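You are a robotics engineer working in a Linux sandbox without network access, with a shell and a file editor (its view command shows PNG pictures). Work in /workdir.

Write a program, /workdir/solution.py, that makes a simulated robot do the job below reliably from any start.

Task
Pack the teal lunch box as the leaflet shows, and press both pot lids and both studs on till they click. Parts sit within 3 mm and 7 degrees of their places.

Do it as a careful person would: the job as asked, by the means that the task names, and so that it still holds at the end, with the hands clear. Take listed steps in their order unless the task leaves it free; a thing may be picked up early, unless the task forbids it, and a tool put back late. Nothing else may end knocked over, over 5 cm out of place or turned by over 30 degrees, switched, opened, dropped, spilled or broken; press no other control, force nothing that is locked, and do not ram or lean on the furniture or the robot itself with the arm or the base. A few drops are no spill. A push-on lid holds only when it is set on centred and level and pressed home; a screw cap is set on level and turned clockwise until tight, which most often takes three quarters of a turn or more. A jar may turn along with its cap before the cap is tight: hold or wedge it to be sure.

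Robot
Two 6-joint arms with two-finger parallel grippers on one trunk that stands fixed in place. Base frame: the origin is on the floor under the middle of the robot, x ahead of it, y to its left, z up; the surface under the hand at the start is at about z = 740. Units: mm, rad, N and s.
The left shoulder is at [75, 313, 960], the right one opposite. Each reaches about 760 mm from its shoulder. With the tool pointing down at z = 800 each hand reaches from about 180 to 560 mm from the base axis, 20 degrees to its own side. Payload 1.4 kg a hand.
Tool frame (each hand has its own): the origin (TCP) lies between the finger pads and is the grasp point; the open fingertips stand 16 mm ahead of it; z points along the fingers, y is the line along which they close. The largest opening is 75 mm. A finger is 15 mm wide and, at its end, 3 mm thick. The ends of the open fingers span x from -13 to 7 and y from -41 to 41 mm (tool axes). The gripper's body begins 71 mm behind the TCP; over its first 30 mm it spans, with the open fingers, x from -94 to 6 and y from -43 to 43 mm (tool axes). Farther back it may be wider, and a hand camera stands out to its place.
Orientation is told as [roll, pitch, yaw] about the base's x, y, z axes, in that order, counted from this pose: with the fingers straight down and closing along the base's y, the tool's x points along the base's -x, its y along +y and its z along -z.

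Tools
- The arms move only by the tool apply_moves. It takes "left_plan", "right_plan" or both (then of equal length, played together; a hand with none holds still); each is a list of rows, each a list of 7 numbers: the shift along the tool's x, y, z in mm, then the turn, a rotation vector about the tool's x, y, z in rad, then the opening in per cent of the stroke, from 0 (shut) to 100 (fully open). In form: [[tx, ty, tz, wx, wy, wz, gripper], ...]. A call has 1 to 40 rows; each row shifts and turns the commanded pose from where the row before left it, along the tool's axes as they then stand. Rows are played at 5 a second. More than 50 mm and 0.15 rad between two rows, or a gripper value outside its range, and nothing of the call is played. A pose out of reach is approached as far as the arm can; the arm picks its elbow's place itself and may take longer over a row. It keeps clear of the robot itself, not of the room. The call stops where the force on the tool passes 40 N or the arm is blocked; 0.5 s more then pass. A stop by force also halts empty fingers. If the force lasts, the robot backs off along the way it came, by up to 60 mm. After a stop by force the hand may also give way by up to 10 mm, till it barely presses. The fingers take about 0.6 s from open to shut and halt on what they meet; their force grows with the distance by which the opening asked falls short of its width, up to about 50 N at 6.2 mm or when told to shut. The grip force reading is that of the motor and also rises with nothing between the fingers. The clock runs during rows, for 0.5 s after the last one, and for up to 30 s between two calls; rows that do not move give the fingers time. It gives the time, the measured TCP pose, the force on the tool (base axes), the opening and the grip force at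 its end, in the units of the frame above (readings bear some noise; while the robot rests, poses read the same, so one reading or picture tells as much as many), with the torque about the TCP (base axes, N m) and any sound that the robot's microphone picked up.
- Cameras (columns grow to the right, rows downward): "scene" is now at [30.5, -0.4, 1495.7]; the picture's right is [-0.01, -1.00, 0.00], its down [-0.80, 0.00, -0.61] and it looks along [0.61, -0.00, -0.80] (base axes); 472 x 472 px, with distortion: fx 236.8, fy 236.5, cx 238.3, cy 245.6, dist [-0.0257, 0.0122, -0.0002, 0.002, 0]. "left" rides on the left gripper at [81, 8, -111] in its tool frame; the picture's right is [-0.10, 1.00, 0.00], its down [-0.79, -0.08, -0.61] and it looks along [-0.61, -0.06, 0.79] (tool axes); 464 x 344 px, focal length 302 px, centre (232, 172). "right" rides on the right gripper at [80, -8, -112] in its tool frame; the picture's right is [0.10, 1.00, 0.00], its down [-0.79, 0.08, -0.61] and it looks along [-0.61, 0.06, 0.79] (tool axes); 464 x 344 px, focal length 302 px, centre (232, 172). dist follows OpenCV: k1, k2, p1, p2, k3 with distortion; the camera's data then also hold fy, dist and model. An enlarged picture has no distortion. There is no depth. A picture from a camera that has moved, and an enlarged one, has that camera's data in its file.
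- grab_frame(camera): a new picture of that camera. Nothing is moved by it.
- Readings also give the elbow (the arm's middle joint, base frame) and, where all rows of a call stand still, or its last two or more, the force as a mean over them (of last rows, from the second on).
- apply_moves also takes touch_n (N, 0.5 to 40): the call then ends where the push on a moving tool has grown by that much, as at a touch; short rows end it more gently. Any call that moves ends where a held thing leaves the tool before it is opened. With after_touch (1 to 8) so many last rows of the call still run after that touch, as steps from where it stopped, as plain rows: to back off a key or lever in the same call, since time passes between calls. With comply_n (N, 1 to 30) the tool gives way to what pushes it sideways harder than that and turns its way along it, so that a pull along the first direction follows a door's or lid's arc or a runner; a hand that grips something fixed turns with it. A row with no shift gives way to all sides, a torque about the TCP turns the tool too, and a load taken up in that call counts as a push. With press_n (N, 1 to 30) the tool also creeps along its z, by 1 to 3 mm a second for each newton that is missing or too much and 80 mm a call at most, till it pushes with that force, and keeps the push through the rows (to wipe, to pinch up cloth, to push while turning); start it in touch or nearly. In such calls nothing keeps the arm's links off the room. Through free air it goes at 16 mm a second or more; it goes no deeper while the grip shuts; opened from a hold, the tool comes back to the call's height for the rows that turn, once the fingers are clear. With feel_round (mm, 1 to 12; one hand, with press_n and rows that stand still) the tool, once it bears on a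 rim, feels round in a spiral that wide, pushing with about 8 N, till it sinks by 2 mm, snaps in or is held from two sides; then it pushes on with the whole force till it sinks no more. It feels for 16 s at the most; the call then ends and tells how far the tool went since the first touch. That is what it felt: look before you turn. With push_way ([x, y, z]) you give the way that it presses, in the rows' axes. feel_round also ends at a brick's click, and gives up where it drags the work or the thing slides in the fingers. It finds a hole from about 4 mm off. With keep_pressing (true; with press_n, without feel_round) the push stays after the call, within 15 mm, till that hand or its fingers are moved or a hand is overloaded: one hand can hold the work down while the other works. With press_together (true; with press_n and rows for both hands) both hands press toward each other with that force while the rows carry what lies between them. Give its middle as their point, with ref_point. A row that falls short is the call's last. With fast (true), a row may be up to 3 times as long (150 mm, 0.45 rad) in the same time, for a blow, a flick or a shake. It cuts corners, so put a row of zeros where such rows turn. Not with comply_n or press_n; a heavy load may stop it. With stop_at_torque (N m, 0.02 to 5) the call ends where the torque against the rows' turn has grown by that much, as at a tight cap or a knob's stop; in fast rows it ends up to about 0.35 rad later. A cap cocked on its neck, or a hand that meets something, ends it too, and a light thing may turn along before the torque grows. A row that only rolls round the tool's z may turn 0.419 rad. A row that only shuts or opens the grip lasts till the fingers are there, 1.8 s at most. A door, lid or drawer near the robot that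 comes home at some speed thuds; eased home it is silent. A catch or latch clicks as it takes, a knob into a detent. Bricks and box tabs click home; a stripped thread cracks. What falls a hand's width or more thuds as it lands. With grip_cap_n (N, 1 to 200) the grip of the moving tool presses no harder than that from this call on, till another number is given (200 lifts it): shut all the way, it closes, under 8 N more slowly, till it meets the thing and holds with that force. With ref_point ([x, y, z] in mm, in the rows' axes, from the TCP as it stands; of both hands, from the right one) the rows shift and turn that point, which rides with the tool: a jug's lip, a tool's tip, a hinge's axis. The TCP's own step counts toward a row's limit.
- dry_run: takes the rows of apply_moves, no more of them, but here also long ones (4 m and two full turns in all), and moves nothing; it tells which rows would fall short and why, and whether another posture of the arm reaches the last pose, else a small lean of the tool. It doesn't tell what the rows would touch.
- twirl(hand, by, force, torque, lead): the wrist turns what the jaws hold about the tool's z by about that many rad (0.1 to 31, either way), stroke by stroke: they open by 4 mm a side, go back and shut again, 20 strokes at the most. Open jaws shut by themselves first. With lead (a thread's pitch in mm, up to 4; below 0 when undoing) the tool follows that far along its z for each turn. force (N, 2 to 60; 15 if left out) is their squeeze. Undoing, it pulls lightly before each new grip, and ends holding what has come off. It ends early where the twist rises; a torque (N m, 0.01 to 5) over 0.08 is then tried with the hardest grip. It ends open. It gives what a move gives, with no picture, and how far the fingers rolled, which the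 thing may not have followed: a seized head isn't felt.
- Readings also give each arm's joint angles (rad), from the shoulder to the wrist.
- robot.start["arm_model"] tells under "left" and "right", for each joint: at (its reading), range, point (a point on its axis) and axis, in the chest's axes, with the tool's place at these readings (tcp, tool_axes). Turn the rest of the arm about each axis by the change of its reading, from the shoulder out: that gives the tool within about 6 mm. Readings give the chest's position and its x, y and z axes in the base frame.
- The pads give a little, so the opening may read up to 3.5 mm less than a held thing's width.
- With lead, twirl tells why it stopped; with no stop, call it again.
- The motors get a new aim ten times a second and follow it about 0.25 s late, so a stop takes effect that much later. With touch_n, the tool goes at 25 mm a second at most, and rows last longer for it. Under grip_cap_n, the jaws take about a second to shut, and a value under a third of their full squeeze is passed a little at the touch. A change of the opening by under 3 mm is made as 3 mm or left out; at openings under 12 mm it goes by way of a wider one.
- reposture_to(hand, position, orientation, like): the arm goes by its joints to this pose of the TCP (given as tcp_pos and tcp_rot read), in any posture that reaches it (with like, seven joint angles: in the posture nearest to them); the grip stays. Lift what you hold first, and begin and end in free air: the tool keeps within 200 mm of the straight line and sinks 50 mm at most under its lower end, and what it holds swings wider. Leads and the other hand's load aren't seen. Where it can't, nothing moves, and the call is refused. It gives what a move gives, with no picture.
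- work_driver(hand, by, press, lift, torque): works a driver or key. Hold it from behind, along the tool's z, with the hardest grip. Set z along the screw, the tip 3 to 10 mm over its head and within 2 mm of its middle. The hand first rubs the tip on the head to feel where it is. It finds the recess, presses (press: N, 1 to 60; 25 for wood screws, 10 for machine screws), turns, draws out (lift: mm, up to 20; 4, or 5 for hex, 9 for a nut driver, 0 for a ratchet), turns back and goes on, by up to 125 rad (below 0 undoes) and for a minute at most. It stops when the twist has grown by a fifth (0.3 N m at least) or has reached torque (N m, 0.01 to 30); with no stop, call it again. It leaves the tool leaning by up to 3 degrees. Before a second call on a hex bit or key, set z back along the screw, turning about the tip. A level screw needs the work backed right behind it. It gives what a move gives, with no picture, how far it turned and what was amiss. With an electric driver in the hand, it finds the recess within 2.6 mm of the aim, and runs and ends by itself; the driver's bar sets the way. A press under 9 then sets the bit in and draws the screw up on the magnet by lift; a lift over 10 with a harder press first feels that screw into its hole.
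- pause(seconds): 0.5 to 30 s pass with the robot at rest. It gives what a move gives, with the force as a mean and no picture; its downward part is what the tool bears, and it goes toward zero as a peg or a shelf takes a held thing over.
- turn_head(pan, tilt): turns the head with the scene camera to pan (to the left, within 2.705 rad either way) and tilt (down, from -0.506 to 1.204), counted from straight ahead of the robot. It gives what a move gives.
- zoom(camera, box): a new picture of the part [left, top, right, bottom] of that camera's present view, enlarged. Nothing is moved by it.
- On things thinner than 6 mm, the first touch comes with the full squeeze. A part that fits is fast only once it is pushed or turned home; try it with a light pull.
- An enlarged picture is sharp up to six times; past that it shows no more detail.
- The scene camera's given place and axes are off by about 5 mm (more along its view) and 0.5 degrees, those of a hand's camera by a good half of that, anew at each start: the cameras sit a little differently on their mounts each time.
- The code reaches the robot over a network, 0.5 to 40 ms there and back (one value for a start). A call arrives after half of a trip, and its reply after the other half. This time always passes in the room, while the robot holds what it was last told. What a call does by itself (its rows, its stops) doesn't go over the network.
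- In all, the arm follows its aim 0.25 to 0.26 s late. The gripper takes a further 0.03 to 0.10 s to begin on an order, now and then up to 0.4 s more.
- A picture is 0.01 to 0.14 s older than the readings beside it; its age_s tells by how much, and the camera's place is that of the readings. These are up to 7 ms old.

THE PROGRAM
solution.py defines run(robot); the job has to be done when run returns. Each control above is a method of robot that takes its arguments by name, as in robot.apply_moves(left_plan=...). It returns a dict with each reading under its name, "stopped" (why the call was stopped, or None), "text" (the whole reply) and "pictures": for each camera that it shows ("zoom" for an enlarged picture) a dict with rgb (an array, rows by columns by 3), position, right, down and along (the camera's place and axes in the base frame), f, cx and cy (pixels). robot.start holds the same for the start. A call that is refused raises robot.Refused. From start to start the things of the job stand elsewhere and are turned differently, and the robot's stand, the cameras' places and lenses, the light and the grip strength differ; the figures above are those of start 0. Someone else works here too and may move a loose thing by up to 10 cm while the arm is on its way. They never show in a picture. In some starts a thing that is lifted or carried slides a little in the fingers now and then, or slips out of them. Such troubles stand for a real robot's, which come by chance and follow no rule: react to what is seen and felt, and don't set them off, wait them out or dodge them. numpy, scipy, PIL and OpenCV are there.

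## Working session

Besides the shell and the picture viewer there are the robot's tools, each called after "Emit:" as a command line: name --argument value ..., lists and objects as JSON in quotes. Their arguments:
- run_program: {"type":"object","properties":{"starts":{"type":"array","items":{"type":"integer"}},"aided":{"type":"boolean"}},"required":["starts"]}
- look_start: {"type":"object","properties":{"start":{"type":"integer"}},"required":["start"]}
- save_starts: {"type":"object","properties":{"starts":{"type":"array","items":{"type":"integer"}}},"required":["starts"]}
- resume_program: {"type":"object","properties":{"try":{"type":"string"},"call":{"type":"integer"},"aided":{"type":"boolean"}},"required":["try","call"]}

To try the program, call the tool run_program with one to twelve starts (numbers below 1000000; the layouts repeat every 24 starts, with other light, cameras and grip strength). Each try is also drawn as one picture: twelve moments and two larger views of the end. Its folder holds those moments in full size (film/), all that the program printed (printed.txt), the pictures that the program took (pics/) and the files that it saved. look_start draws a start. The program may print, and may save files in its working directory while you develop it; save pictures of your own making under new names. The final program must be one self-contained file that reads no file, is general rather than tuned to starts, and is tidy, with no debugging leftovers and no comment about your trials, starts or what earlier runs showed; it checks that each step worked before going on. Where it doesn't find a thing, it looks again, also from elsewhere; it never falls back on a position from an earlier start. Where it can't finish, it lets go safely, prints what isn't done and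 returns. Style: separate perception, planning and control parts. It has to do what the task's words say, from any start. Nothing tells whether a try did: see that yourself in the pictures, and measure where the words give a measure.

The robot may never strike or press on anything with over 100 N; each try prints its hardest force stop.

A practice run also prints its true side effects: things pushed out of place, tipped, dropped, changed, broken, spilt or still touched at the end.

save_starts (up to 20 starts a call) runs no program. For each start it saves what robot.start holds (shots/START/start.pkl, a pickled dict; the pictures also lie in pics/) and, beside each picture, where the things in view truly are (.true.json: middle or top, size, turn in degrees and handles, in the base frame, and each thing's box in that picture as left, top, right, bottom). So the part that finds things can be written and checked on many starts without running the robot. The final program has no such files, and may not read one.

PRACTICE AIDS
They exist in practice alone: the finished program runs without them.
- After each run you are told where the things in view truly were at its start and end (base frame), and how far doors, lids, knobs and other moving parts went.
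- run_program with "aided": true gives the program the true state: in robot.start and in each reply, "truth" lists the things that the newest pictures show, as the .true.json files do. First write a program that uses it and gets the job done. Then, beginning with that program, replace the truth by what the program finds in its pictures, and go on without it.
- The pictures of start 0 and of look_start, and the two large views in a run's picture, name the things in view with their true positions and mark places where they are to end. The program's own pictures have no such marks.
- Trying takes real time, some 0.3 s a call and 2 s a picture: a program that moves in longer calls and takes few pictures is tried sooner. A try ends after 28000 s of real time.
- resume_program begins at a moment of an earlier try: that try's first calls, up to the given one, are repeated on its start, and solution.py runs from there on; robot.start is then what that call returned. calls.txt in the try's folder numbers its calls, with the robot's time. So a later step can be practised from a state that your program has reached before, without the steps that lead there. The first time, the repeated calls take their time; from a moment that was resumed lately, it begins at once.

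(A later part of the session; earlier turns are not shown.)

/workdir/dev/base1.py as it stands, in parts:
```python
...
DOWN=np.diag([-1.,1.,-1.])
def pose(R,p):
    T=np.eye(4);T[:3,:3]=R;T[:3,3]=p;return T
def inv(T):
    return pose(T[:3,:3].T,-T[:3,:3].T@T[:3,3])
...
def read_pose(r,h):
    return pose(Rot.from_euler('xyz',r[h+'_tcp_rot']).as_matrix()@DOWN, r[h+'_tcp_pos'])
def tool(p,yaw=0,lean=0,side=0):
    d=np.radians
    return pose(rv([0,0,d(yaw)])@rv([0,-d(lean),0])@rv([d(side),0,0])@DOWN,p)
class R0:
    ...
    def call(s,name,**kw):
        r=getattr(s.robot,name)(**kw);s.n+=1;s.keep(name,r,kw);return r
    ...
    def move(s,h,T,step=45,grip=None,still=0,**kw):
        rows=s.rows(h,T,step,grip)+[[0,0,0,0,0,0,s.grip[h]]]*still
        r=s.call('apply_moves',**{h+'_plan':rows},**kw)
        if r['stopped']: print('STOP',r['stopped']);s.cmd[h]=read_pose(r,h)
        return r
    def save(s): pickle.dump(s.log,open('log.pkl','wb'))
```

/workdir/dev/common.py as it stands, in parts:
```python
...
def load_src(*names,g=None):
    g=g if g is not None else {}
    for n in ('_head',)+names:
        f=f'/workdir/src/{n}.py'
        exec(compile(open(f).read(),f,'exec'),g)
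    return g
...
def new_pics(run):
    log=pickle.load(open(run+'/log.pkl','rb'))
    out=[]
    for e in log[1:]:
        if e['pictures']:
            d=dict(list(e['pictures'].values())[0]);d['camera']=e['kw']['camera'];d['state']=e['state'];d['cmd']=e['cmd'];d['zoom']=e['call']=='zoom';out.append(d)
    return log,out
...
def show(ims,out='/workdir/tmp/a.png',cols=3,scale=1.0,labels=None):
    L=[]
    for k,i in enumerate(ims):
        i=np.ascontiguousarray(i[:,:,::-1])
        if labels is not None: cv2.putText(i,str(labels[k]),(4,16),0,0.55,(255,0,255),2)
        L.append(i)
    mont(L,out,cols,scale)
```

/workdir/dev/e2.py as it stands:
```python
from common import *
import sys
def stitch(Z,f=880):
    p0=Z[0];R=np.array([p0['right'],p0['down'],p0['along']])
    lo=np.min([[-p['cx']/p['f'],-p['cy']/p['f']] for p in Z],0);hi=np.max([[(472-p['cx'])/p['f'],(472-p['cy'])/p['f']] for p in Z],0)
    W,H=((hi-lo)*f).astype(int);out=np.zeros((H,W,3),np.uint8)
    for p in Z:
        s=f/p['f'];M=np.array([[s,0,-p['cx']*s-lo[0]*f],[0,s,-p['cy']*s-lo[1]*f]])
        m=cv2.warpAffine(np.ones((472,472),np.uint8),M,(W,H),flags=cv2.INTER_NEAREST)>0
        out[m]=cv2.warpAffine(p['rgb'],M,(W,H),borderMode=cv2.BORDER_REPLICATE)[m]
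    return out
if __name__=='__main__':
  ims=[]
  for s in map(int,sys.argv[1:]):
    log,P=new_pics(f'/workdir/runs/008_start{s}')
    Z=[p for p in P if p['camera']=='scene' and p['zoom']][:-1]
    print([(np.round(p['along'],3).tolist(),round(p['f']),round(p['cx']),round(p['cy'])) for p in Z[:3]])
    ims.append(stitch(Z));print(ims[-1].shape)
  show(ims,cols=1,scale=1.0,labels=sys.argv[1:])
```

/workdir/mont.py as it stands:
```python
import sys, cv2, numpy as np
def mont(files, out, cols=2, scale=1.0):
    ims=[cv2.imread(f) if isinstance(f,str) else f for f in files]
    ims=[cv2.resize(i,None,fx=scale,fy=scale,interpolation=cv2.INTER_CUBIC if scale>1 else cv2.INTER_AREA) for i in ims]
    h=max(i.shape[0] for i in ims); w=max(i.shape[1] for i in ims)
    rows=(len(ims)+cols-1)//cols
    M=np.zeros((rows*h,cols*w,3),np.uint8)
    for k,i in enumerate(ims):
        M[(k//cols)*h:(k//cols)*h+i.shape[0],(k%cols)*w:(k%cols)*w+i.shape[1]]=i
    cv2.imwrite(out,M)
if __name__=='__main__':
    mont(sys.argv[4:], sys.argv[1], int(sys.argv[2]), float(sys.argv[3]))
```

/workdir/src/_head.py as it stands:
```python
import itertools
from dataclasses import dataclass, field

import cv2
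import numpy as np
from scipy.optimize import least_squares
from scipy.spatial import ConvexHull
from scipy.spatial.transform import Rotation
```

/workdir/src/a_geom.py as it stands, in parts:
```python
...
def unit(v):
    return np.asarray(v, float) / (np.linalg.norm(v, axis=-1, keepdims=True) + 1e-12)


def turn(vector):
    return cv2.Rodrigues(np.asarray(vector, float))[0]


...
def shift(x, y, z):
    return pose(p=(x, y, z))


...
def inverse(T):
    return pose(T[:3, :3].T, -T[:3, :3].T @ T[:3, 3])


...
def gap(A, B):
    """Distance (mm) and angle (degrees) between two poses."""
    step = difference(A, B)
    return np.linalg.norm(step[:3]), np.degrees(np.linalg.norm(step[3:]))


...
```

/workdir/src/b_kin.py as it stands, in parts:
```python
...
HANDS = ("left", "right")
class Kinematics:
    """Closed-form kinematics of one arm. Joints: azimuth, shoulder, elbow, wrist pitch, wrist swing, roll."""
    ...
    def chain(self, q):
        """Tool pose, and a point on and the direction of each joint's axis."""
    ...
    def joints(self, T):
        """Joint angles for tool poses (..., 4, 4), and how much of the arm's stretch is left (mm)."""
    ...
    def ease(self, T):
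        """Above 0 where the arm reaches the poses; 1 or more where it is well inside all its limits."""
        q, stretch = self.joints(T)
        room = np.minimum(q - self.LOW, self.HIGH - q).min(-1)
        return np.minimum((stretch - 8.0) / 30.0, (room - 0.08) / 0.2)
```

View /workdir/tmp/a.png

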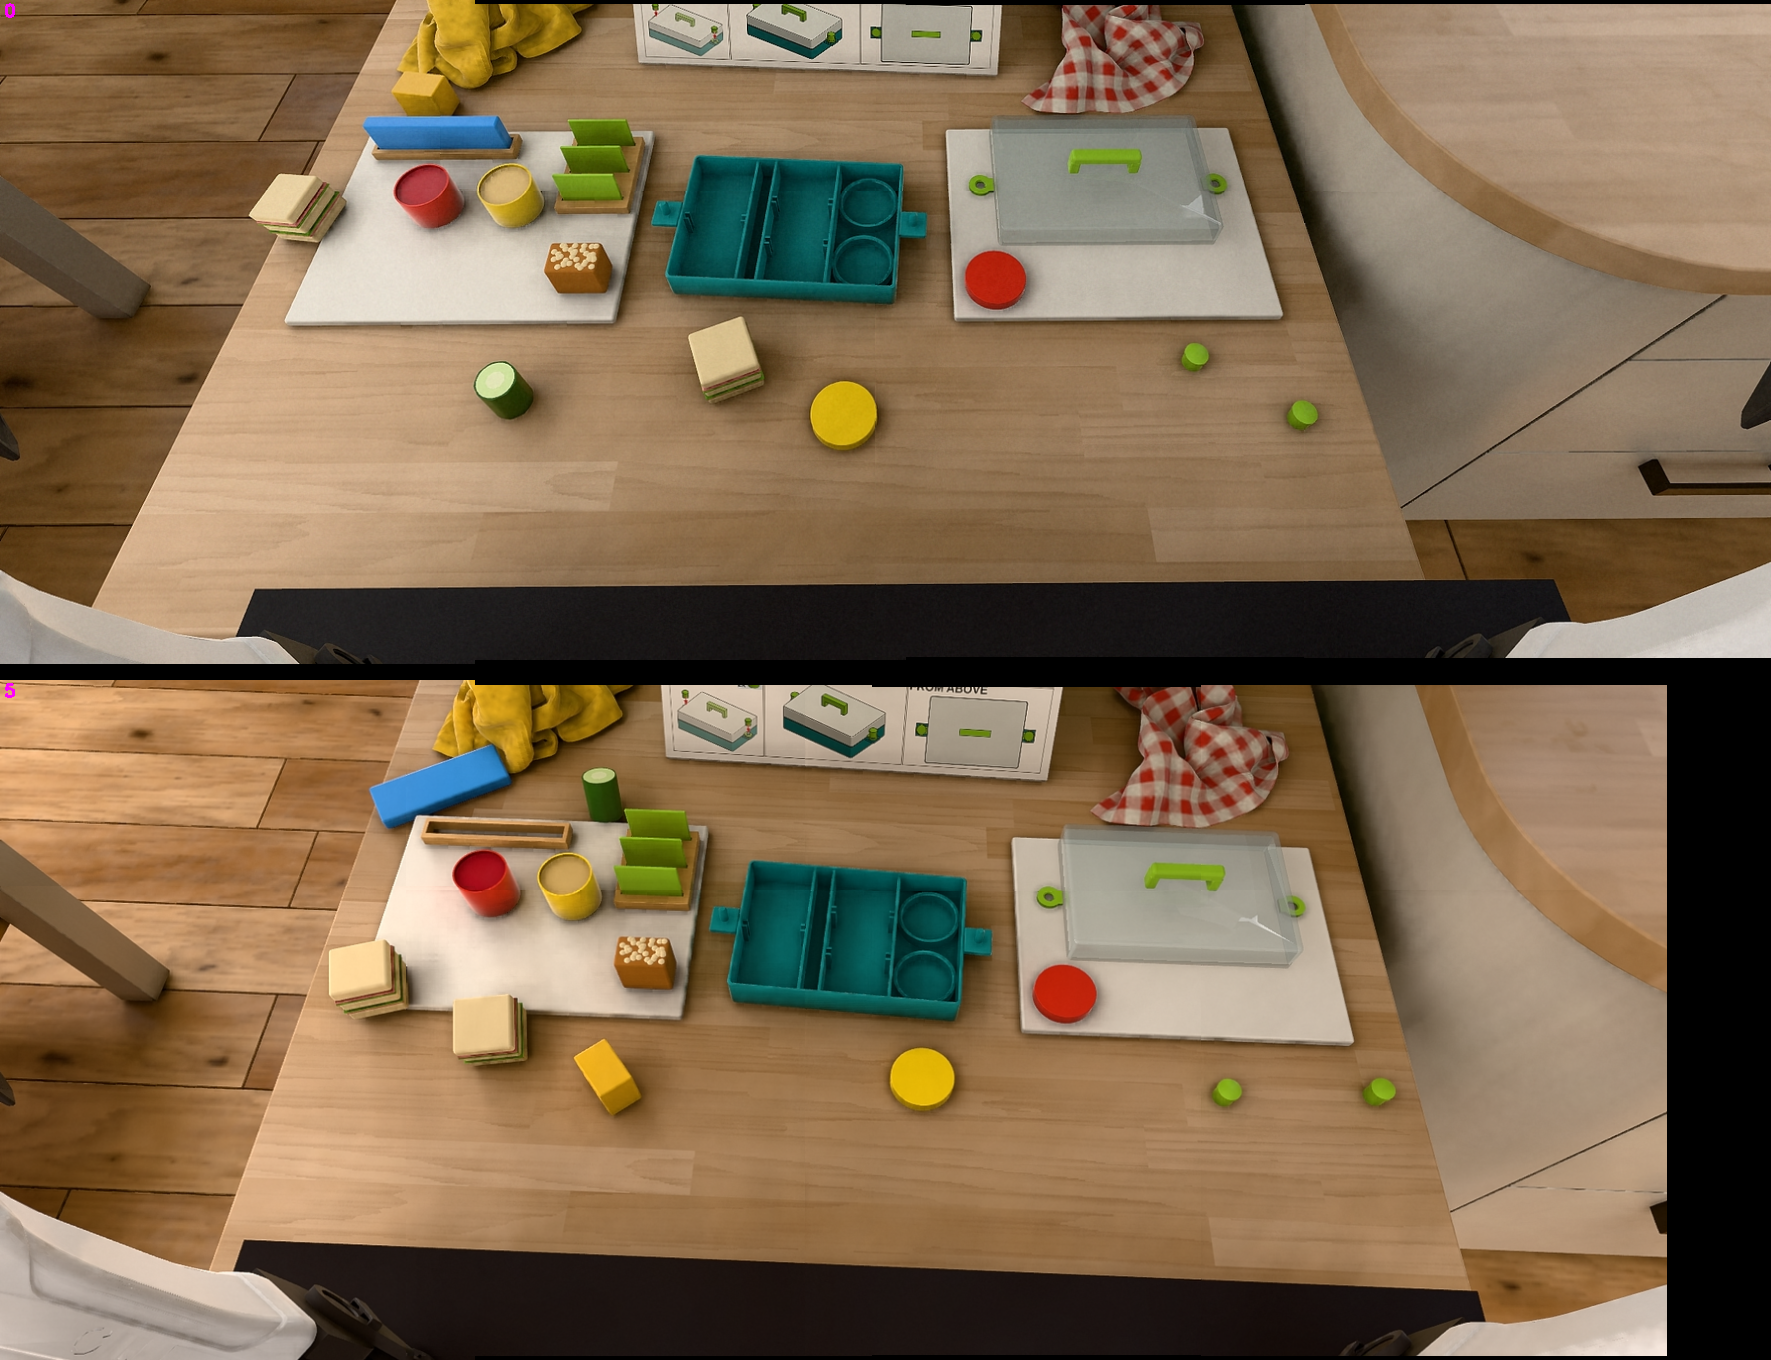

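```bash
cd /workdir/dev; cat > e3.py <<'E'
from e2 import *
ims=[];S=[1,2,3,4,6,7,8,9,10,11]
for s in S:
    log,P=new_pics(f'/workdir/runs/008_start{s}')
    Z=[p for p in P if p['camera']=='scene' and p['zoom']][:-1]
    im=stitch(Z);ims.append(cv2.resize(im[:,:int(im.shape[1]*.9)],None,fx=980/im.shape[1]/.9,fy=980/im.shape[1]/.9,interpolation=cv2.INTER_AREA)[:390])
show(ims,cols=2,scale=1.0,labels=S)
E
python3 e3.py
```

```text
(no output)
```

View /workdir/tmp/a.png

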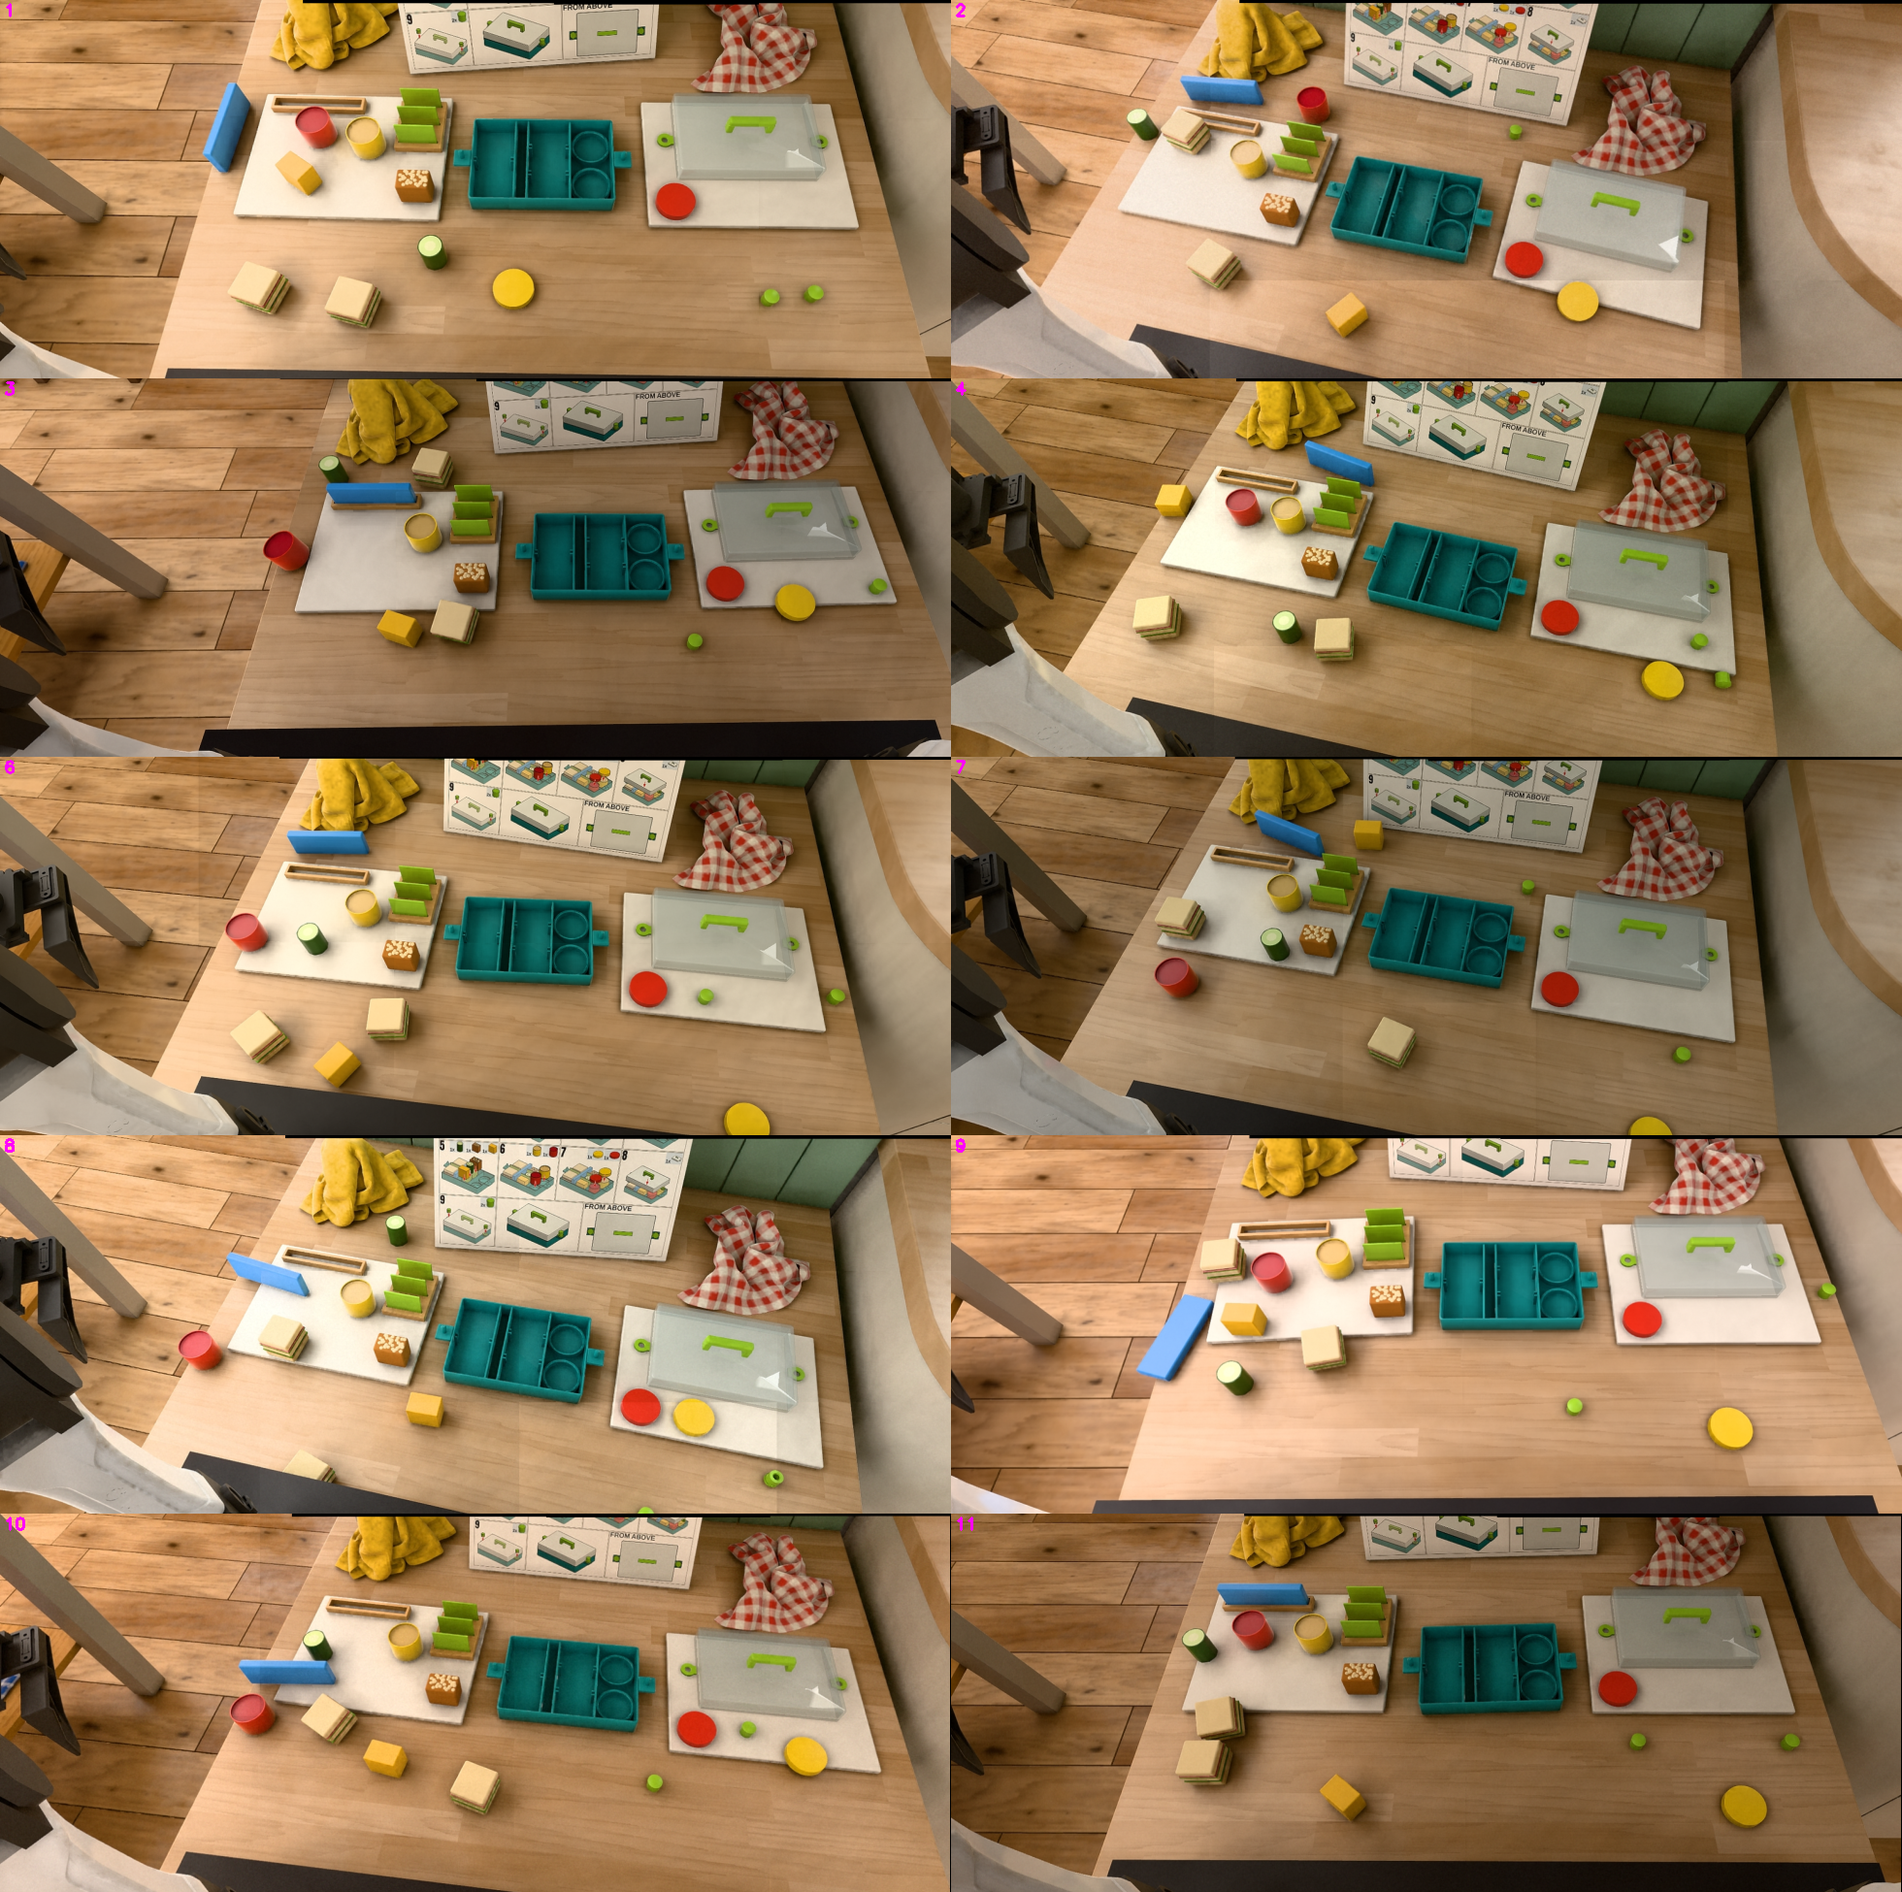

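```bash
cd /workdir/dev; cat > e4.py <<'E'
from common import *
import sys
ims=[]
for s in sys.argv[1:]:
    log,P=new_pics(f'/workdir/runs/008_start{s}')
    ims+=[p['rgb'] for p in P if p['camera']!='scene']
show(ims,cols=4,scale=1.0,labels=range(len(ims)))
E
python3 e4.py 0
```

```text
(no output)
```

View /workdir/tmp/a.png

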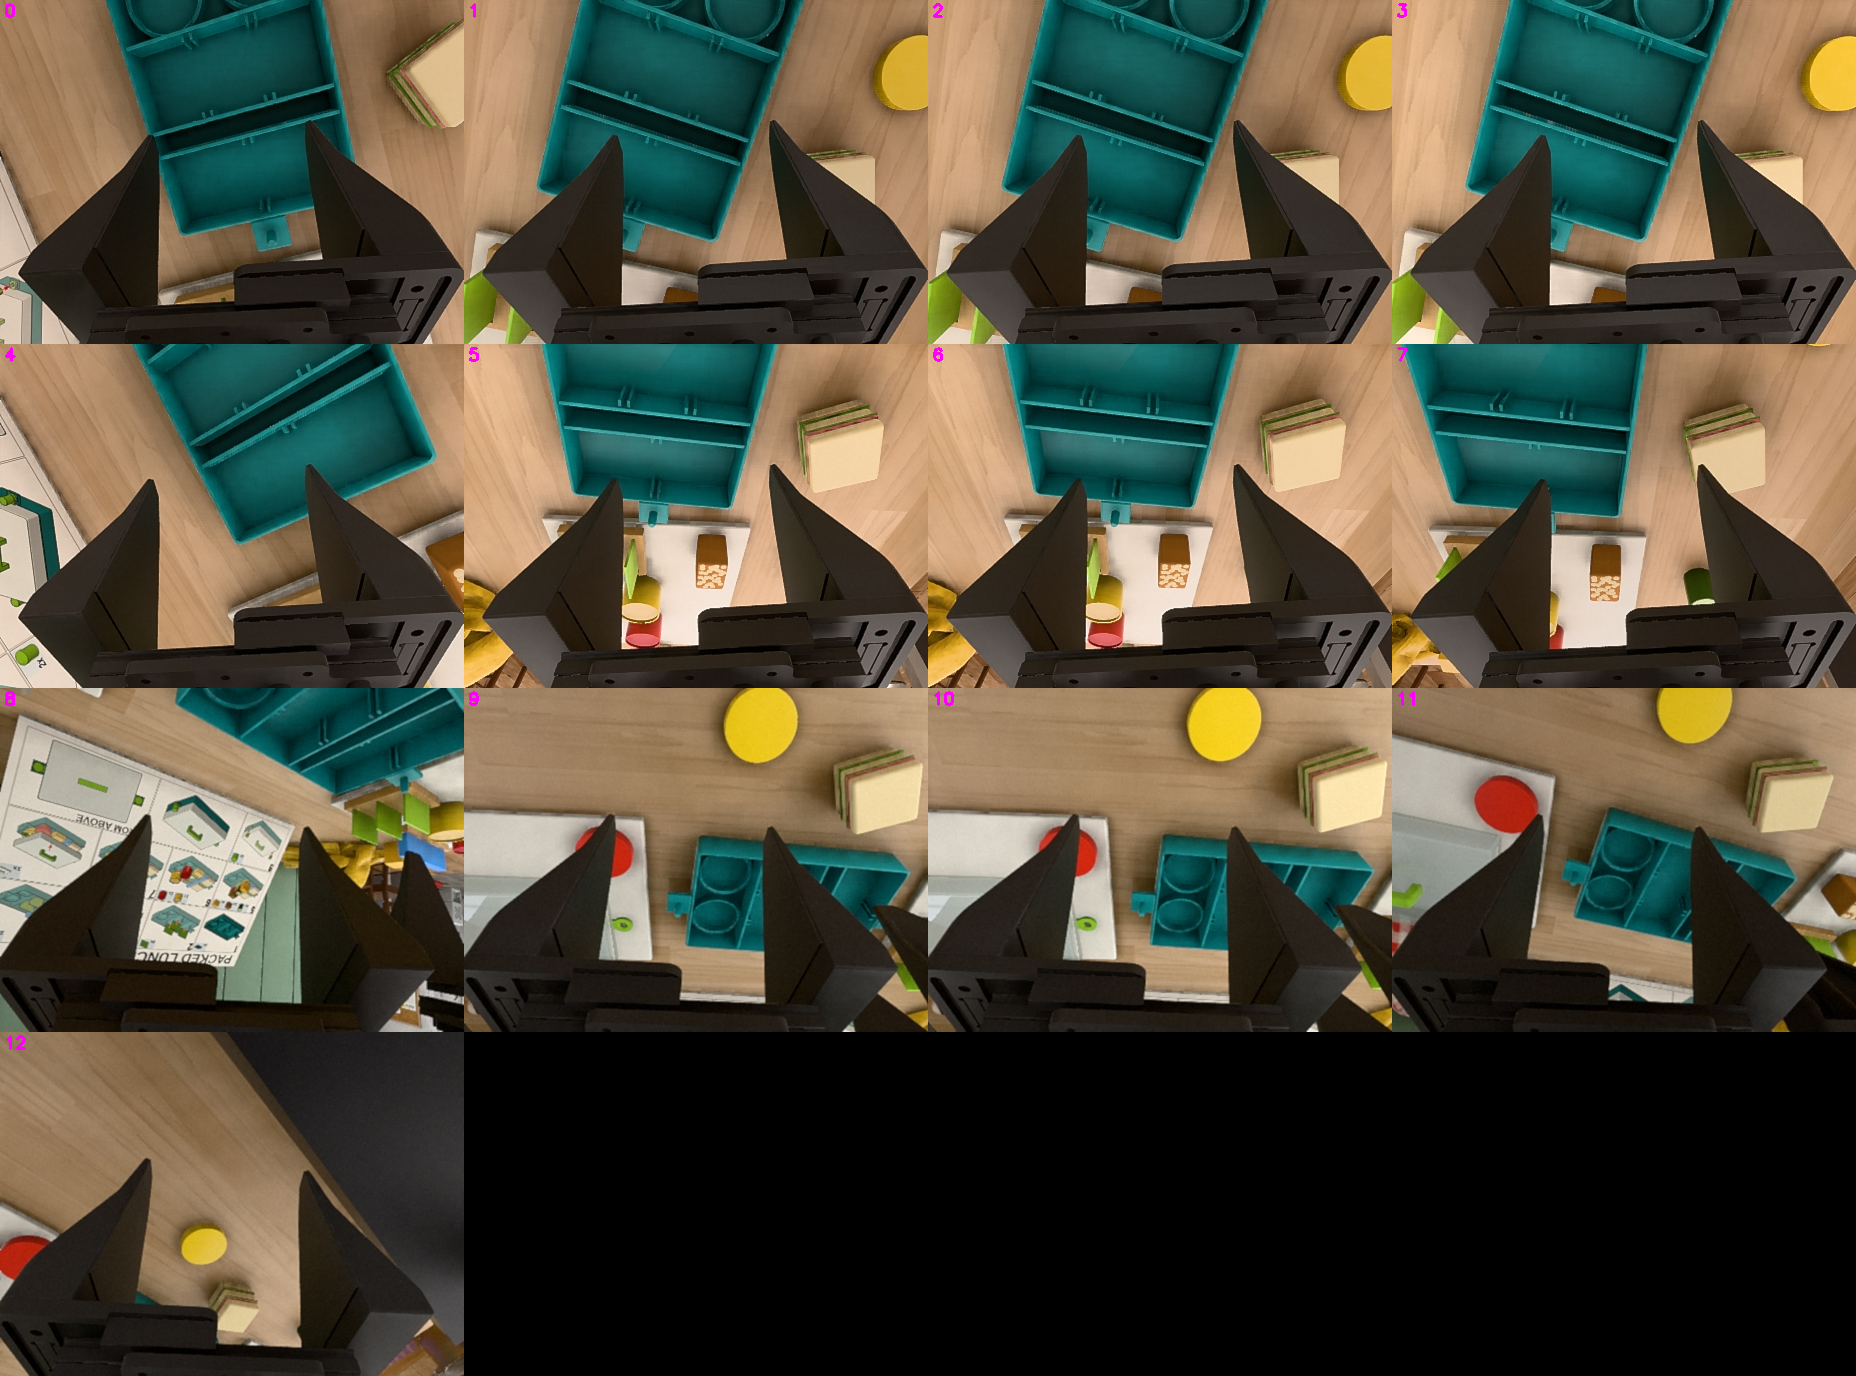

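```bash
cd /workdir/dev; cat > e5.py <<'E'
from common import *
import sys
for s in sys.argv[1:]:
    log,P=new_pics(f'/workdir/runs/008_start{s}')
    for e in log:
        if e['call']=='apply_moves':
            h='left' if 'left_plan' in e['kw'] else 'right'
            print(s,e['n'],h,len(e['kw'][h+'_plan']),e['time'],e['stopped'],e['cmd'][h][:3,3],e[h+'_tcp_pos'],e[h+'_joint angles'],e[h+'_ft_force'])
E
python3 e5.py 0; python3 e5.py 1 2 3 4 5 7 10 11| grep -v None | cut -c1-260;  python3 - <<'E'
import pickle
L=pickle.load(open('/workdir/runs/008_start0/log.pkl','rb'))
print([e['text'][:700] for e in L if e['call']=='apply_moves'][3])
E
```

```text
0 1 left 11 2.7 None [ 190.  520. 1020.] [190.0, 520.4, 1020.6] [-0.976, 0.101, 0.0, 1.557, 1.482, 1.573, -0.37] [-0.5, -3.2, -2.3]
0 12 left 8 5.0 None [330. 220. 950.] [328.6, 221.7, 948.2] [0.243, 0.204, 0.0, 1.728, 1.216, 1.566, 0.241] [-3.9, 0.8, -2.4]
0 13 left 12 8.0 None [523.13 152.18 862.51] [521.2, 155.3, 863.4] [0.065, 1.031, 0.0, 0.906, 1.295, 1.094, 1.367] [-1.1, -0.7, 1.1]
0 15 left 23 9.5 None [356.85 125.89 847.16] [489.4, 147.5, 858.1] [0.099, 0.648, 0.0, 1.611, 0.808, 1.112, 2.049] [4.0, 0.6, -0.9]
0 17 left 13 10.2 None [490.92 298.5  856.03] [489.8, 148.0, 859.0] [0.099, 0.646, 0.0, 1.611, 0.808, 1.112, 2.047] [-0.2, -0.4, -2.6]
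0 19 left 12 11.0 None [352.94 380.81 845.82] [490.0, 148.7, 858.9] [0.098, 0.646, 0.0, 1.611, 0.808, 1.11, 2.051] [1.7, -0.3, -1.8]
0 21 left 21 12.9 None [543.54 360.85 845.03] [533.9, 179.3, 839.1] [0.019, 1.319, 0.0, 0.445, 1.527, 1.087, 1.072] [6.6, -0.1, -1.7]
0 23 left 10 15.1 None [564.57 455.73 872.6 ] [487.3, 129.3, 874.6] [0.328, 0.827, 0.0, 1.063, 1.36, 1.658, 2.049] [-3.6, 0.8, 0.4]
0 25 left 13 15.8 None [633.34 503.92 885.19] [486.5, 130.2, 874.5] [0.326, 0.831, 0.0, 1.058, 1.37, 1.66, 2.051] [-4.1, 2.4, -1.4]
0 27 left 5 16.8 None [548.98 623.58 874.23] [450.7, 130.5, 866.2] [0.335, 0.672, 0.0, 1.37, 1.203, 1.614, 2.051] [4.5, -2.2, 0.1]
0 29 left 9 17.7 None [ 190.  520. 1020.] [434.4, 108.2, 900.5] [0.374, 0.576, 0.0, 1.396, 1.23, 1.553, 2.053] [-1.6, 0.1, -2.0]
0 30 right 8 19.9 None [ 330. -220.  950.] [328.7, -217.2, 950.3] [0.258, 0.197, 0.0, 1.724, 1.216, 1.567, 0.253] [-3.0, -0.7, -0.8]
0 31 right 10 22.0 None [533.2  127.03 925.48] [486.8, 21.8, 920.0] [0.675, 0.581, 0.0, 1.429, 0.426, 1.703, 0.134] [-3.3, -19.5, -1.6]
0 33 right 10 24.1 None [360.88  49.95 840.69] [341.9, 9.5, 898.5] [0.759, 0.71, 0.0, 1.182, 1.234, 1.581, 0.82] [2.4, 0.7, 1.9]
0 35 right 9 24.9 None [ 467.03 -122.84  848.96] [343.2, 8.9, 898.6] [0.756, 0.709, 0.0, 1.185, 1.229, 1.581, 0.826] [4.4, 4.2, 2.3]
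0 37 right 9 26.0 None [ 599.28 -209.92  889.98] [363.3, 15.4, 908.4] [0.764, 0.787, 0.0, 1.004, 1.292, 1.614, 0.607] [0.3, 0.5, 0.0]
0 39 right 6 27.8 None [ 407.36 -249.96  851.1 ] [211.5, -84.0, 927.6] [0.822, 0.227, 0.0, 1.815, 1.183, 1.361, 0.031] [2.8, 1.5, -0.1]
0 41 left 9 29.1 None [ 190.  520. 1020.] [435.2, 106.5, 902.9] [0.374, 0.574, 0.0, 1.393, 1.229, 1.545, 2.051] [0.8, -0.8, -0.5]
time: 9.5
left_tcp_pos: [489.4, 147.5, 858.1]
left_tcp_rot: [0.152, 0.441, 1.965]
left_ft_force: [4.0, 0.6, -0.9]
left_ft_torque: [-0.06, 0.02, -0.02]
left_gripper_width: 75.0
left_grasp_force: 0.1
left_joint angles: [0.099, 0.648, 0.0, 1.611, 0.808, 1.112, 2.049]
left_elbow: [238.0, 281.9, 1171.0]
left hand out of reach, approached as far as the arm can: row 5 (row 5: joint 6 at its end (1 is at the shoulder); short by 6.0 mm and 0.105 rad)
right_tcp_pos: [187.8, -522.2, 1018.4]
right_tcp_rot: [-0.005, -0.003, -0.613]
right_ft_force: [-1.6, 1.1, -1.0]
right_ft_torque: [-0.02, 0.03, -0.01]
right_gripper_width: 75.0
right_grasp_force: 0.0
right_joint angles: [-0.984, 0.099, 0.0, 1.567, 1.47, 
```

```bash
cd /workdir/dev; python3 - <<'E'
import pickle,re,collections
C=collections.Counter()
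for s in range(12):
    L=pickle.load(open(f'/workdir/runs/008_start{s}/log.pkl','rb'))
    n=0
    for e in L:
        if e['call']=='apply_moves':
            for l in e['text'].split('\n'):
                if not re.match(r'(left_|right_|time|chest|head)',l): C[re.sub(r'[-\d.]+','#',l)]+=1;n+=1
    print(s,n,end='; ')
for k,v in C.items(): print(v,k)
L=pickle.load(open('/workdir/runs/008_start0/log.pkl','rb'))
e=[e for e in L if e['call']=='apply_moves'][3];print(e.keys()); print(e['text'][700:])
E
```

```text
0 37; 1 27; 2 20; 3 25; 4 22; 5 21; 6 26; 7 28; 8 37; 9 41; 10 22; 11 22; 151 left joints allow a turn about the tool's z of: [#, #]
107 right joints allow a turn about the tool's z of: [#, #]
20 left hand out of reach, approached as far as the arm can: row # (row #: joint # at its end (# is at the shoulder); short by # mm and # rad)
6 right hand out of reach, approached as far as the arm can: row # (row #: the arm would meet the other arm; short by # mm and # rad)
3 the right forearm leant on something, up to # N
8 right hand out of reach, approached as far as the arm can: row # (row #: joint # at its end (# is at the shoulder); short by # mm and # rad)
3 left hand out of reach, approached as far as the arm can: row # (row #: the arm would meet the robot's body; short by # mm and # rad)
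11 stops so far: #, the hardest at # N
1 stopped in row # (right hand): the force on the tool passed its limit at # N (the readings are from after the stop); the commanded pose is now the measured one
1 left hand out of reach, approached as far as the arm can: row # (row #: the arm is stretched; short by # mm and # rad)
10 stops so far: #
1 stopped in row # (left hand): the arm was blocked (hand on something outside); the commanded pose is now the measured one
4 left hand out of reach, approached as far as the arm can: row # (row #: the arm can't take that pose from this posture; short by # mm and # rad)
2 stopped in row # (left hand): the force on the tool passed its limit at # N (the readings are from after the stop); the commanded pose is now the measured one
dict_keys(['stopped', 'text', 'time', 'left_tcp_pos', 'left_tcp_rot', 'left_ft_force', 'left_ft_torque', 'left_gripper_width', 'left_grasp_force', 'left_joint angles', 'left_elbow', 'left hand out of reach, approached as far as the arm can', 'right_tcp_pos', 'right_tcp_rot', 'right_ft_force', 'right_ft_torque', 'right_gripper_width', 'right_grasp_force', 'right_joint angles', 'right_elbow', "left joints allow a turn about the tool's z of", 'chest position', 'chest axes', 'head pan, tilt', 'truth', 'pictures', 'call', 'n', 'kw', 'cmd', 'state'])
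1.574, -0.372]
right_elbow: [85.3, -337.8, 1222.8]
left joints allow a turn about the tool's z of: [4.189, 0.0]
chest position: [0.1, 0.1, 959.9]
chest axes: [[1.0, 0.0, 0.0], [0.0, 1.0, 0.0], [0.0, 0.0, 1.0]]
head pan, tilt: [-0.005, 0.92]
```

```bash
cd /workdir/dev; python3 - <<'E'
import pickle,re,collections,numpy as np
np.set_printoptions(precision=0,suppress=True)
for s in range(12):
    L=pickle.load(open(f'/workdir/runs/008_start{s}/log.pkl','rb'))
    for e in L:
        if e['call']=='apply_moves':
            for l in e['text'].split('\n'):
                if re.search("leant|body|posture|stopped in",l):
                    h='left' if 'left_plan' in e['kw'] else 'right'
                    print(s,e['n'],l[-125:],'\n    ',e[h+'_tcp_pos'],e[h+'_tcp_rot'],e[h+'_joint angles'],e[h+'_elbow'])
E
cat ../runs/008_start6/printed.txt | head
```

```text
0 33 the right forearm leant on something, up to 5 N 
     [341.9, 9.5, 898.5] [0.005, -0.019, -0.061] [0.759, 0.71, 0.0, 1.182, 1.234, 1.581, 0.82] [198.8, -168.1, 1160.0]
0 35 the right forearm leant on something, up to 5 N 
     [343.2, 8.9, 898.6] [0.007, -0.021, -0.07] [0.756, 0.709, 0.0, 1.185, 1.229, 1.581, 0.826] [200.0, -168.0, 1160.1]
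0 37 the right forearm leant on something, up to 5 N 
     [363.3, 15.4, 908.4] [-0.002, -0.073, 0.157] [0.764, 0.787, 0.0, 1.004, 1.292, 1.614, 0.607] [210.1, -157.0, 1146.0]
1 27  of reach, approached as far as the arm can: row 5 (row 5: the arm would meet the robot's body; short by 11.0 mm and 0.0 rad) 
     [223.6, 207.7, 839.4] [0.044, 0.22, 1.733] [0.08, -0.248, 0.0, 2.697, 0.682, 1.346, 1.81] [15.0, 304.0, 1215.8]
1 31 f reach, approached as far as the arm can: row 9 (row 9: the arm would meet the robot's body; short by 31.0 mm and 0.052 rad) 
     [161.0, 297.6, 979.4] [-0.075, 0.005, 0.824] [-0.309, -0.574, 0.0, 2.238, 1.447, 1.503, 0.515] [-58.1, 262.1, 1182.0]
6 43 force on the tool passed its limit at 40 N (the readings are from after the stop); the commanded pose is now the measured one 
     [484.4, -479.7, 818.7] [0.042, 0.524, 1.459] [-0.134, 0.892, 0.0, 1.377, 0.909, 2.096, -1.571] [283.1, -329.9, 1125.9]
8 23 of reach, approached as far as the arm can: row 7 (row 7: the arm would meet the robot's body; short by 4.0 mm and 0.017 rad) 
     [212.6, 339.9, 848.0] [0.004, 0.005, 1.646] [-0.513, -0.248, 0.0, 2.592, 0.805, 1.567, 1.133] [21.0, 277.9, 1216.0]
8 31 stopped in row 20 (left hand): the arm was blocked (hand on something outside); the commanded pose is now the measured one 
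     [668.3, 369.4, 825.8] [-1.203, 0.799, 1.218] [-0.375, 1.269, 0.0, 1.283, -0.534, 0.621, 2.033] [313.0, 400.0, 1038.0]
9 23 proached as far as the arm can: row 3 (row 3: the arm can't take that pose from this posture; short by 31.0 mm and 0.052 rad) 
     [625.5, 155.6, 845.4] [0.035, 0.435, -2.269] [0.429, 1.37, 0.0, 0.288, 1.325, 1.979, -1.88] [313.0, 184.0, 1012.0]
9 27 pproached as far as the arm can: row 1 (row 1: the arm can't take that pose from this posture; short by 5.0 mm and 0.017 rad) 
     [621.9, 149.4, 838.6] [0.005, 0.356, -2.358] [0.422, 1.36, 0.0, 0.302, 1.342, 1.901, -1.96] [314.0, 186.0, 1015.0]
9 29 approached as far as the arm can: row 1 (row 1: the arm can't take that pose from this posture; short by 7.0 mm and 0.07 rad) 
     [630.6, 156.7, 845.5] [0.047, 0.423, -2.284] [0.419, 1.347, 0.0, 0.33, 1.286, 1.958, -1.909] [312.8, 186.8, 1018.0]
9 31 pproached as far as the arm can: row 1 (row 1: the arm can't take that pose from this posture; short by 14.0 mm and 0.07 rad) 
     [623.8, 171.5, 827.8] [-0.07, 0.51, -2.337] [0.426, 1.351, 0.0, 0.433, 1.25, 2.073, -1.92] [313.0, 185.1, 1018.0]
9 31 force on the tool passed its limit at 40 N (the readings are from after the stop); the commanded pose is now the measured one 
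     [623.8, 171.5, 827.8] [-0.07, 0.51, -2.337] [0.426, 1.351, 0.0, 0.433, 1.25, 2.073, -1.92] [313.0, 185.1, 1018.0]
9 32 force on the tool passed its limit at 40 N (the readings are from after the stop); the commanded pose is now the measured one 
     [190.1, -522.2, 1019.0] [-0.003, -0.006, -0.617] [-0.979, 0.103, 0.0, 1.56, 1.473, 1.573, -0.363] [86.2, -339.0, 1223.1]
STOP stopped in row 10 (right hand): the force on the tool passed its limit at 40 N (the readings are from after the stop); the commanded pose is now the measured one
```

```bash
cd /workdir/dev
cat > e6.py <<'E'
from common import *
load_src('a_geom','b_kin',g=globals())
def rp(r,h): return pose(Rotation.from_euler('xyz',r[h+'_tcp_rot']).as_matrix()@DOWN, r[h+'_tcp_pos'])
for s in range(12):
    L=pickle.load(open(f'/workdir/runs/008_start{s}/log.pkl','rb'))
    for h in HANDS:
        K=Kinematics(h);E=[];D=[]
        for e in L:
            if e['call']=='apply_moves' and h+'_plan' in e['kw']:
                if 'out of reach' in e['text'] or e['stopped']: break
                rows=[r for r in e['kw'][h+'_plan'] if any(r[:6])];r=rows[-1];C=e['cmd'][h];P=C@inverse(pose(turn(r[3:6]),r[:3]))
                q=K.joints(C)[0];E.append(K.joints(rp(e,h))[0]-q);D.append(q-K.joints(P)[0])
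        E=np.array(E)*1e3;D=np.sign(D)*(np.abs(D)>.004)
        if len(E)>5:
            o=[]
            for j in range(6):
                m=D[:,j]!=0;A=np.c_[np.ones(m.sum()),-D[m,j]];c=np.linalg.lstsq(A,E[m,j],rcond=None)[0];o.append((*c,(A@c-E[m,j]).std()))
            o=np.array(o).T;print(s,h,len(E),'off',o[0].round(1),'band',o[1].round(1),'res',o[2].round(1))
E
python3 e6.py
```

```text
Traceback (most recent call last):
  File "/workdir/dev/e6.py", line 11, in <module>
    rows=[r for r in e['kw'][h+'_plan'] if any(r[:6])];r=rows[-1];C=e['cmd'][h];P=C@inverse(pose(turn(r[3:6]),r[:3]))
                                                         ~~~~^^^^
IndexError: list index out of range
```

```bash
cd /workdir/dev; sed -i "s/rows=\[r for r in e\['kw'\]\[h+'_plan'\] if any(r\[:6\])\];r=rows\[-1\]/rows=[r for r in e['kw'][h+'_plan'] if any(r[:6])]\n                if not rows: continue\n                r=rows[-1]/" e6.py; python3 e6.py
```

```text
2 left 11 off [ 0.3 -2.   3.6 -1.1  1.9  3.5] band [-0.5  2.7  2.5  4.6  3.1  5.4] res [1.  4.4 8.1 5.  2.  2.7]
2 right 7 off [ 0.9 -1.5  3.9 -0.5 -0.6 -1.5] band [ 1.   1.7 -0.1  8.5  3.5  4.8] res [1.7 5.8 9.5 4.8 2.2 0.9]
3 left 12 off [ 1.1  1.4 -0.5 -1.6  3.4  2.2] band [0.2 3.6 4.3 3.9 4.7 7.1] res [2.1 2.8 5.1 4.1 3.3 3.1]
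4 left 12 off [-1.6  1.2  1.3  2.5 -0.1  0.9] band [0.2 5.4 5.4 2.9 4.3 4.9] res [ 2.9  6.2 10.1  9.4  1.9  3.3]
4 right 8 off [ 1.1  6.4 -3.7 -0.3  1.2 -1.5] band [ 0.7  8.6  8.4 -0.1  2.9  6.2] res [ 1.6  6.1 11.5  3.9  2.6  2.6]
5 left 11 off [-0.6 -2.8  5.1 -4.5 -1.4 -0.4] band [-0.5  2.9  5.9  1.4  3.3  4.8] res [ 1.2  6.8 12.5  6.6  0.9  2.1]
5 right 8 off [ 1.5  2.7  1.  -2.8  0.8 -1.3] band [-0.1  2.8  1.3  0.9  2.7  4.4] res [1.5 3.4 6.5 2.7 2.2 2.1]
6 left 12 off [ 2.2  2.2 -4.1  0.9  0.5  0.9] band [1.8 4.9 3.9 4.1 5.7 4. ] res [3.6 5.2 5.1 4.1 2.  4.4]
9 left 6 off [-0.6 -3.4  7.  -4.5 -1.1 -0.9] band [0.1 1.2 1.7 1.4 3.2 5. ] res [2.4 3.1 0.8 4.5 1.8 4.1]
10 left 12 off [-0.5 -2.5  4.6 -2.1 -0.3  1.1] band [0.2 6.  8.1 3.7 5.3 2.3] res [3.7 5.5 8.2 5.8 1.1 4.3]
10 right 8 off [-0.9 -2.5  6.8 -4.4 -0.3  0.3] band [1.3 4.1 3.9 5.2 4.4 5.6] res [2.1 3.7 6.9 4.8 0.6 2.7]
11 left 12 off [-1.2  3.3 -1.9 -0.5  0.3 -1.2] band [0.9 4.2 3.2 4.3 3.9 5.4] res [1.7 4.6 9.7 6.4 3.3 2.3]
11 right 8 off [ 0.2 -0.4  1.9 -2.6  0.2 -1.3] band [0.6 4.7 2.8 4.4 3.6 5.1] res [0.7 2.3 3.9 2.7 2.8 2.8]
```

```bash
cd /workdir; cat > dev/x9.py <<'E'
def jmove(R,h,T,still=1,grip=None):
    K=Kinematics(h);q0=K.joints(R.cmd[h])[0];q1=K.joints(T)[0]
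    Ps=[K.chain(q0+(q1-q0)*s)[0] for s in np.linspace(0,1,41)]
    n=int(np.ceil(max(max(gap(a,b)[0]/45,gap(a,b)[1]/8) for a,b in zip(Ps,Ps[1:]))*40))
    rows=[]
    for s in np.linspace(0,1,n+1)[1:]: rows+=R.rows(h,K.chain(q0+(q1-q0)*s)[0],step=49,n=1,grip=grip)
    r=R.call('apply_moves',**{h+'_plan':rows+[[0,0,0,0,0,0,R.grip[h]]]*still})
    if r['stopped'] or 'out of reach' in r['text']: print('STOP',h,r['stopped'],T[:3,3]);R.cmd[h]=read_pose(r,h)
def run(robot):
    R=R0(robot)
    PARK={h:tool([190,s*520,1020],s*35) for h,s in(('left',1),('right',-1))}
    for h in HANDS: jmove(R,h,PARK[h])
    things=robot.start['truth']
    def view(h,p,yaw,lean,size,d=210):
        T=tool([0,0,0],yaw,lean);ray=unit(T[:3,:3]@[-.55,0,.83]);cam=np.array(p)-ray*d
        T[:3,3]=cam-T[:3,:3]@[81,0,-111]
        if T[2,3]<p[2]+55: T[2,3]=p[2]+55
        U=T.copy();U[2,3]=900
        if Kinematics(h).ease(T)<0: print('far',p);return
        if Kinematics(h).ease(U)>0: jmove(R,h,U,0)
        jmove(R,h,T)
        P=R.call('grab_frame',camera=h)['pictures'][h];c=np.array([P['right'],P['down'],P['along']])@(p-np.array(P['position']));u,v=c[:2]/c[2]*P['f']+[P['cx'],P['cy']]
        w=(size/c[2]*P['f']+90)/2;u=np.clip(u,w,464-w);v=np.clip(v,w*.74,344-w*.74)
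        R.call('zoom',camera=h,box=[int(u-w),int(v-w*.74),int(u+w),int(v+w*.74)])
        if Kinematics(h).ease(U)>0: jmove(R,h,U,0)
    at=lambda n:min([np.array(t['centre']) for t in things if t['name']==n],key=lambda p:p[0])
    for n,yaws in(('ham sandwich',(-20,25)),('cucumber chunk',(0,)),('flapjack',(30,)),('red pot',(0,)),('yellow pot',(10,)),('cheese block',(20,))):
        for y in yaws: view('left',at(n),y,22,60)
    # fine motion
    jmove(R,'left',tool([500,150,870],0,10))
    rng=np.random.default_rng(0)
    for d in [(0,0,-10),(1,0,0),(1,0,0),(1,0,0),(1,0,0),(-1,0,0),(-1,0,0),(-1,0,0),(-1,0,0),(-1,0,0),(0,0,0),(0,1,0),(0,1,0),(0,1,0),(0,-1,0),(0,-1,0),(0,-1,0),(0,0,6),(0,0,-6),(0,0,-2),(0,0,-2),(0,0,-2),(0,0,-15),(0,0,2),(0,0,2),(0,0,2),(0,0,15)]+[rng.normal(size=3)*s for s in (2,2,2,2,5,5,5,5,5,1,1,1,3,3,3,3,8,8,8)]:
        R.move('left',shift(*d)@R.cmd['left'])
    R.call('pause',seconds=3)
    jmove(R,'left',PARK['left'])
    for n,yaws,size in(('yellow pot lid',(40,),60),('red pot lid',(0,),60),('press stud',(0,),20),('clear lunch box lid',(0,50),160)):
        for y in yaws: view('right',at(n),y,25,size,200 if size<100 else 260)
    jmove(R,'right',PARK['right'])
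    # self collision probes
    jmove(R,'left',tool([330,250,900]))
    for y in(0,150,300,450):
      for z in(765,850,930):
        for yaw,lean,side in((0,0,0),(90,0,0),(-90,0,0),(0,-25,0),(90,0,25),(90,0,-25),(45,0,0),(-45,0,0)):
            rows=[];P=R.cmd['left']
            for x in (330,280,250,230,210,190,170,150):
                Q=tool([x,y,z],yaw,lean,side);D=inv(P)@Q;rows.append([*D[:3,3],*Rot.from_matrix(D[:3,:3]).as_rotvec(),100]);P=Q
            R.call('dry_run',left_plan=[[float(v) for v in r] for r in rows]);R.log[-1]['probe']=(y,z,yaw,lean,side)
    R.save()
E
cat src/_head.py src/a_geom.py src/b_kin.py dev/base1.py dev/x9.py > solution.py
```

```text
(no output)
```

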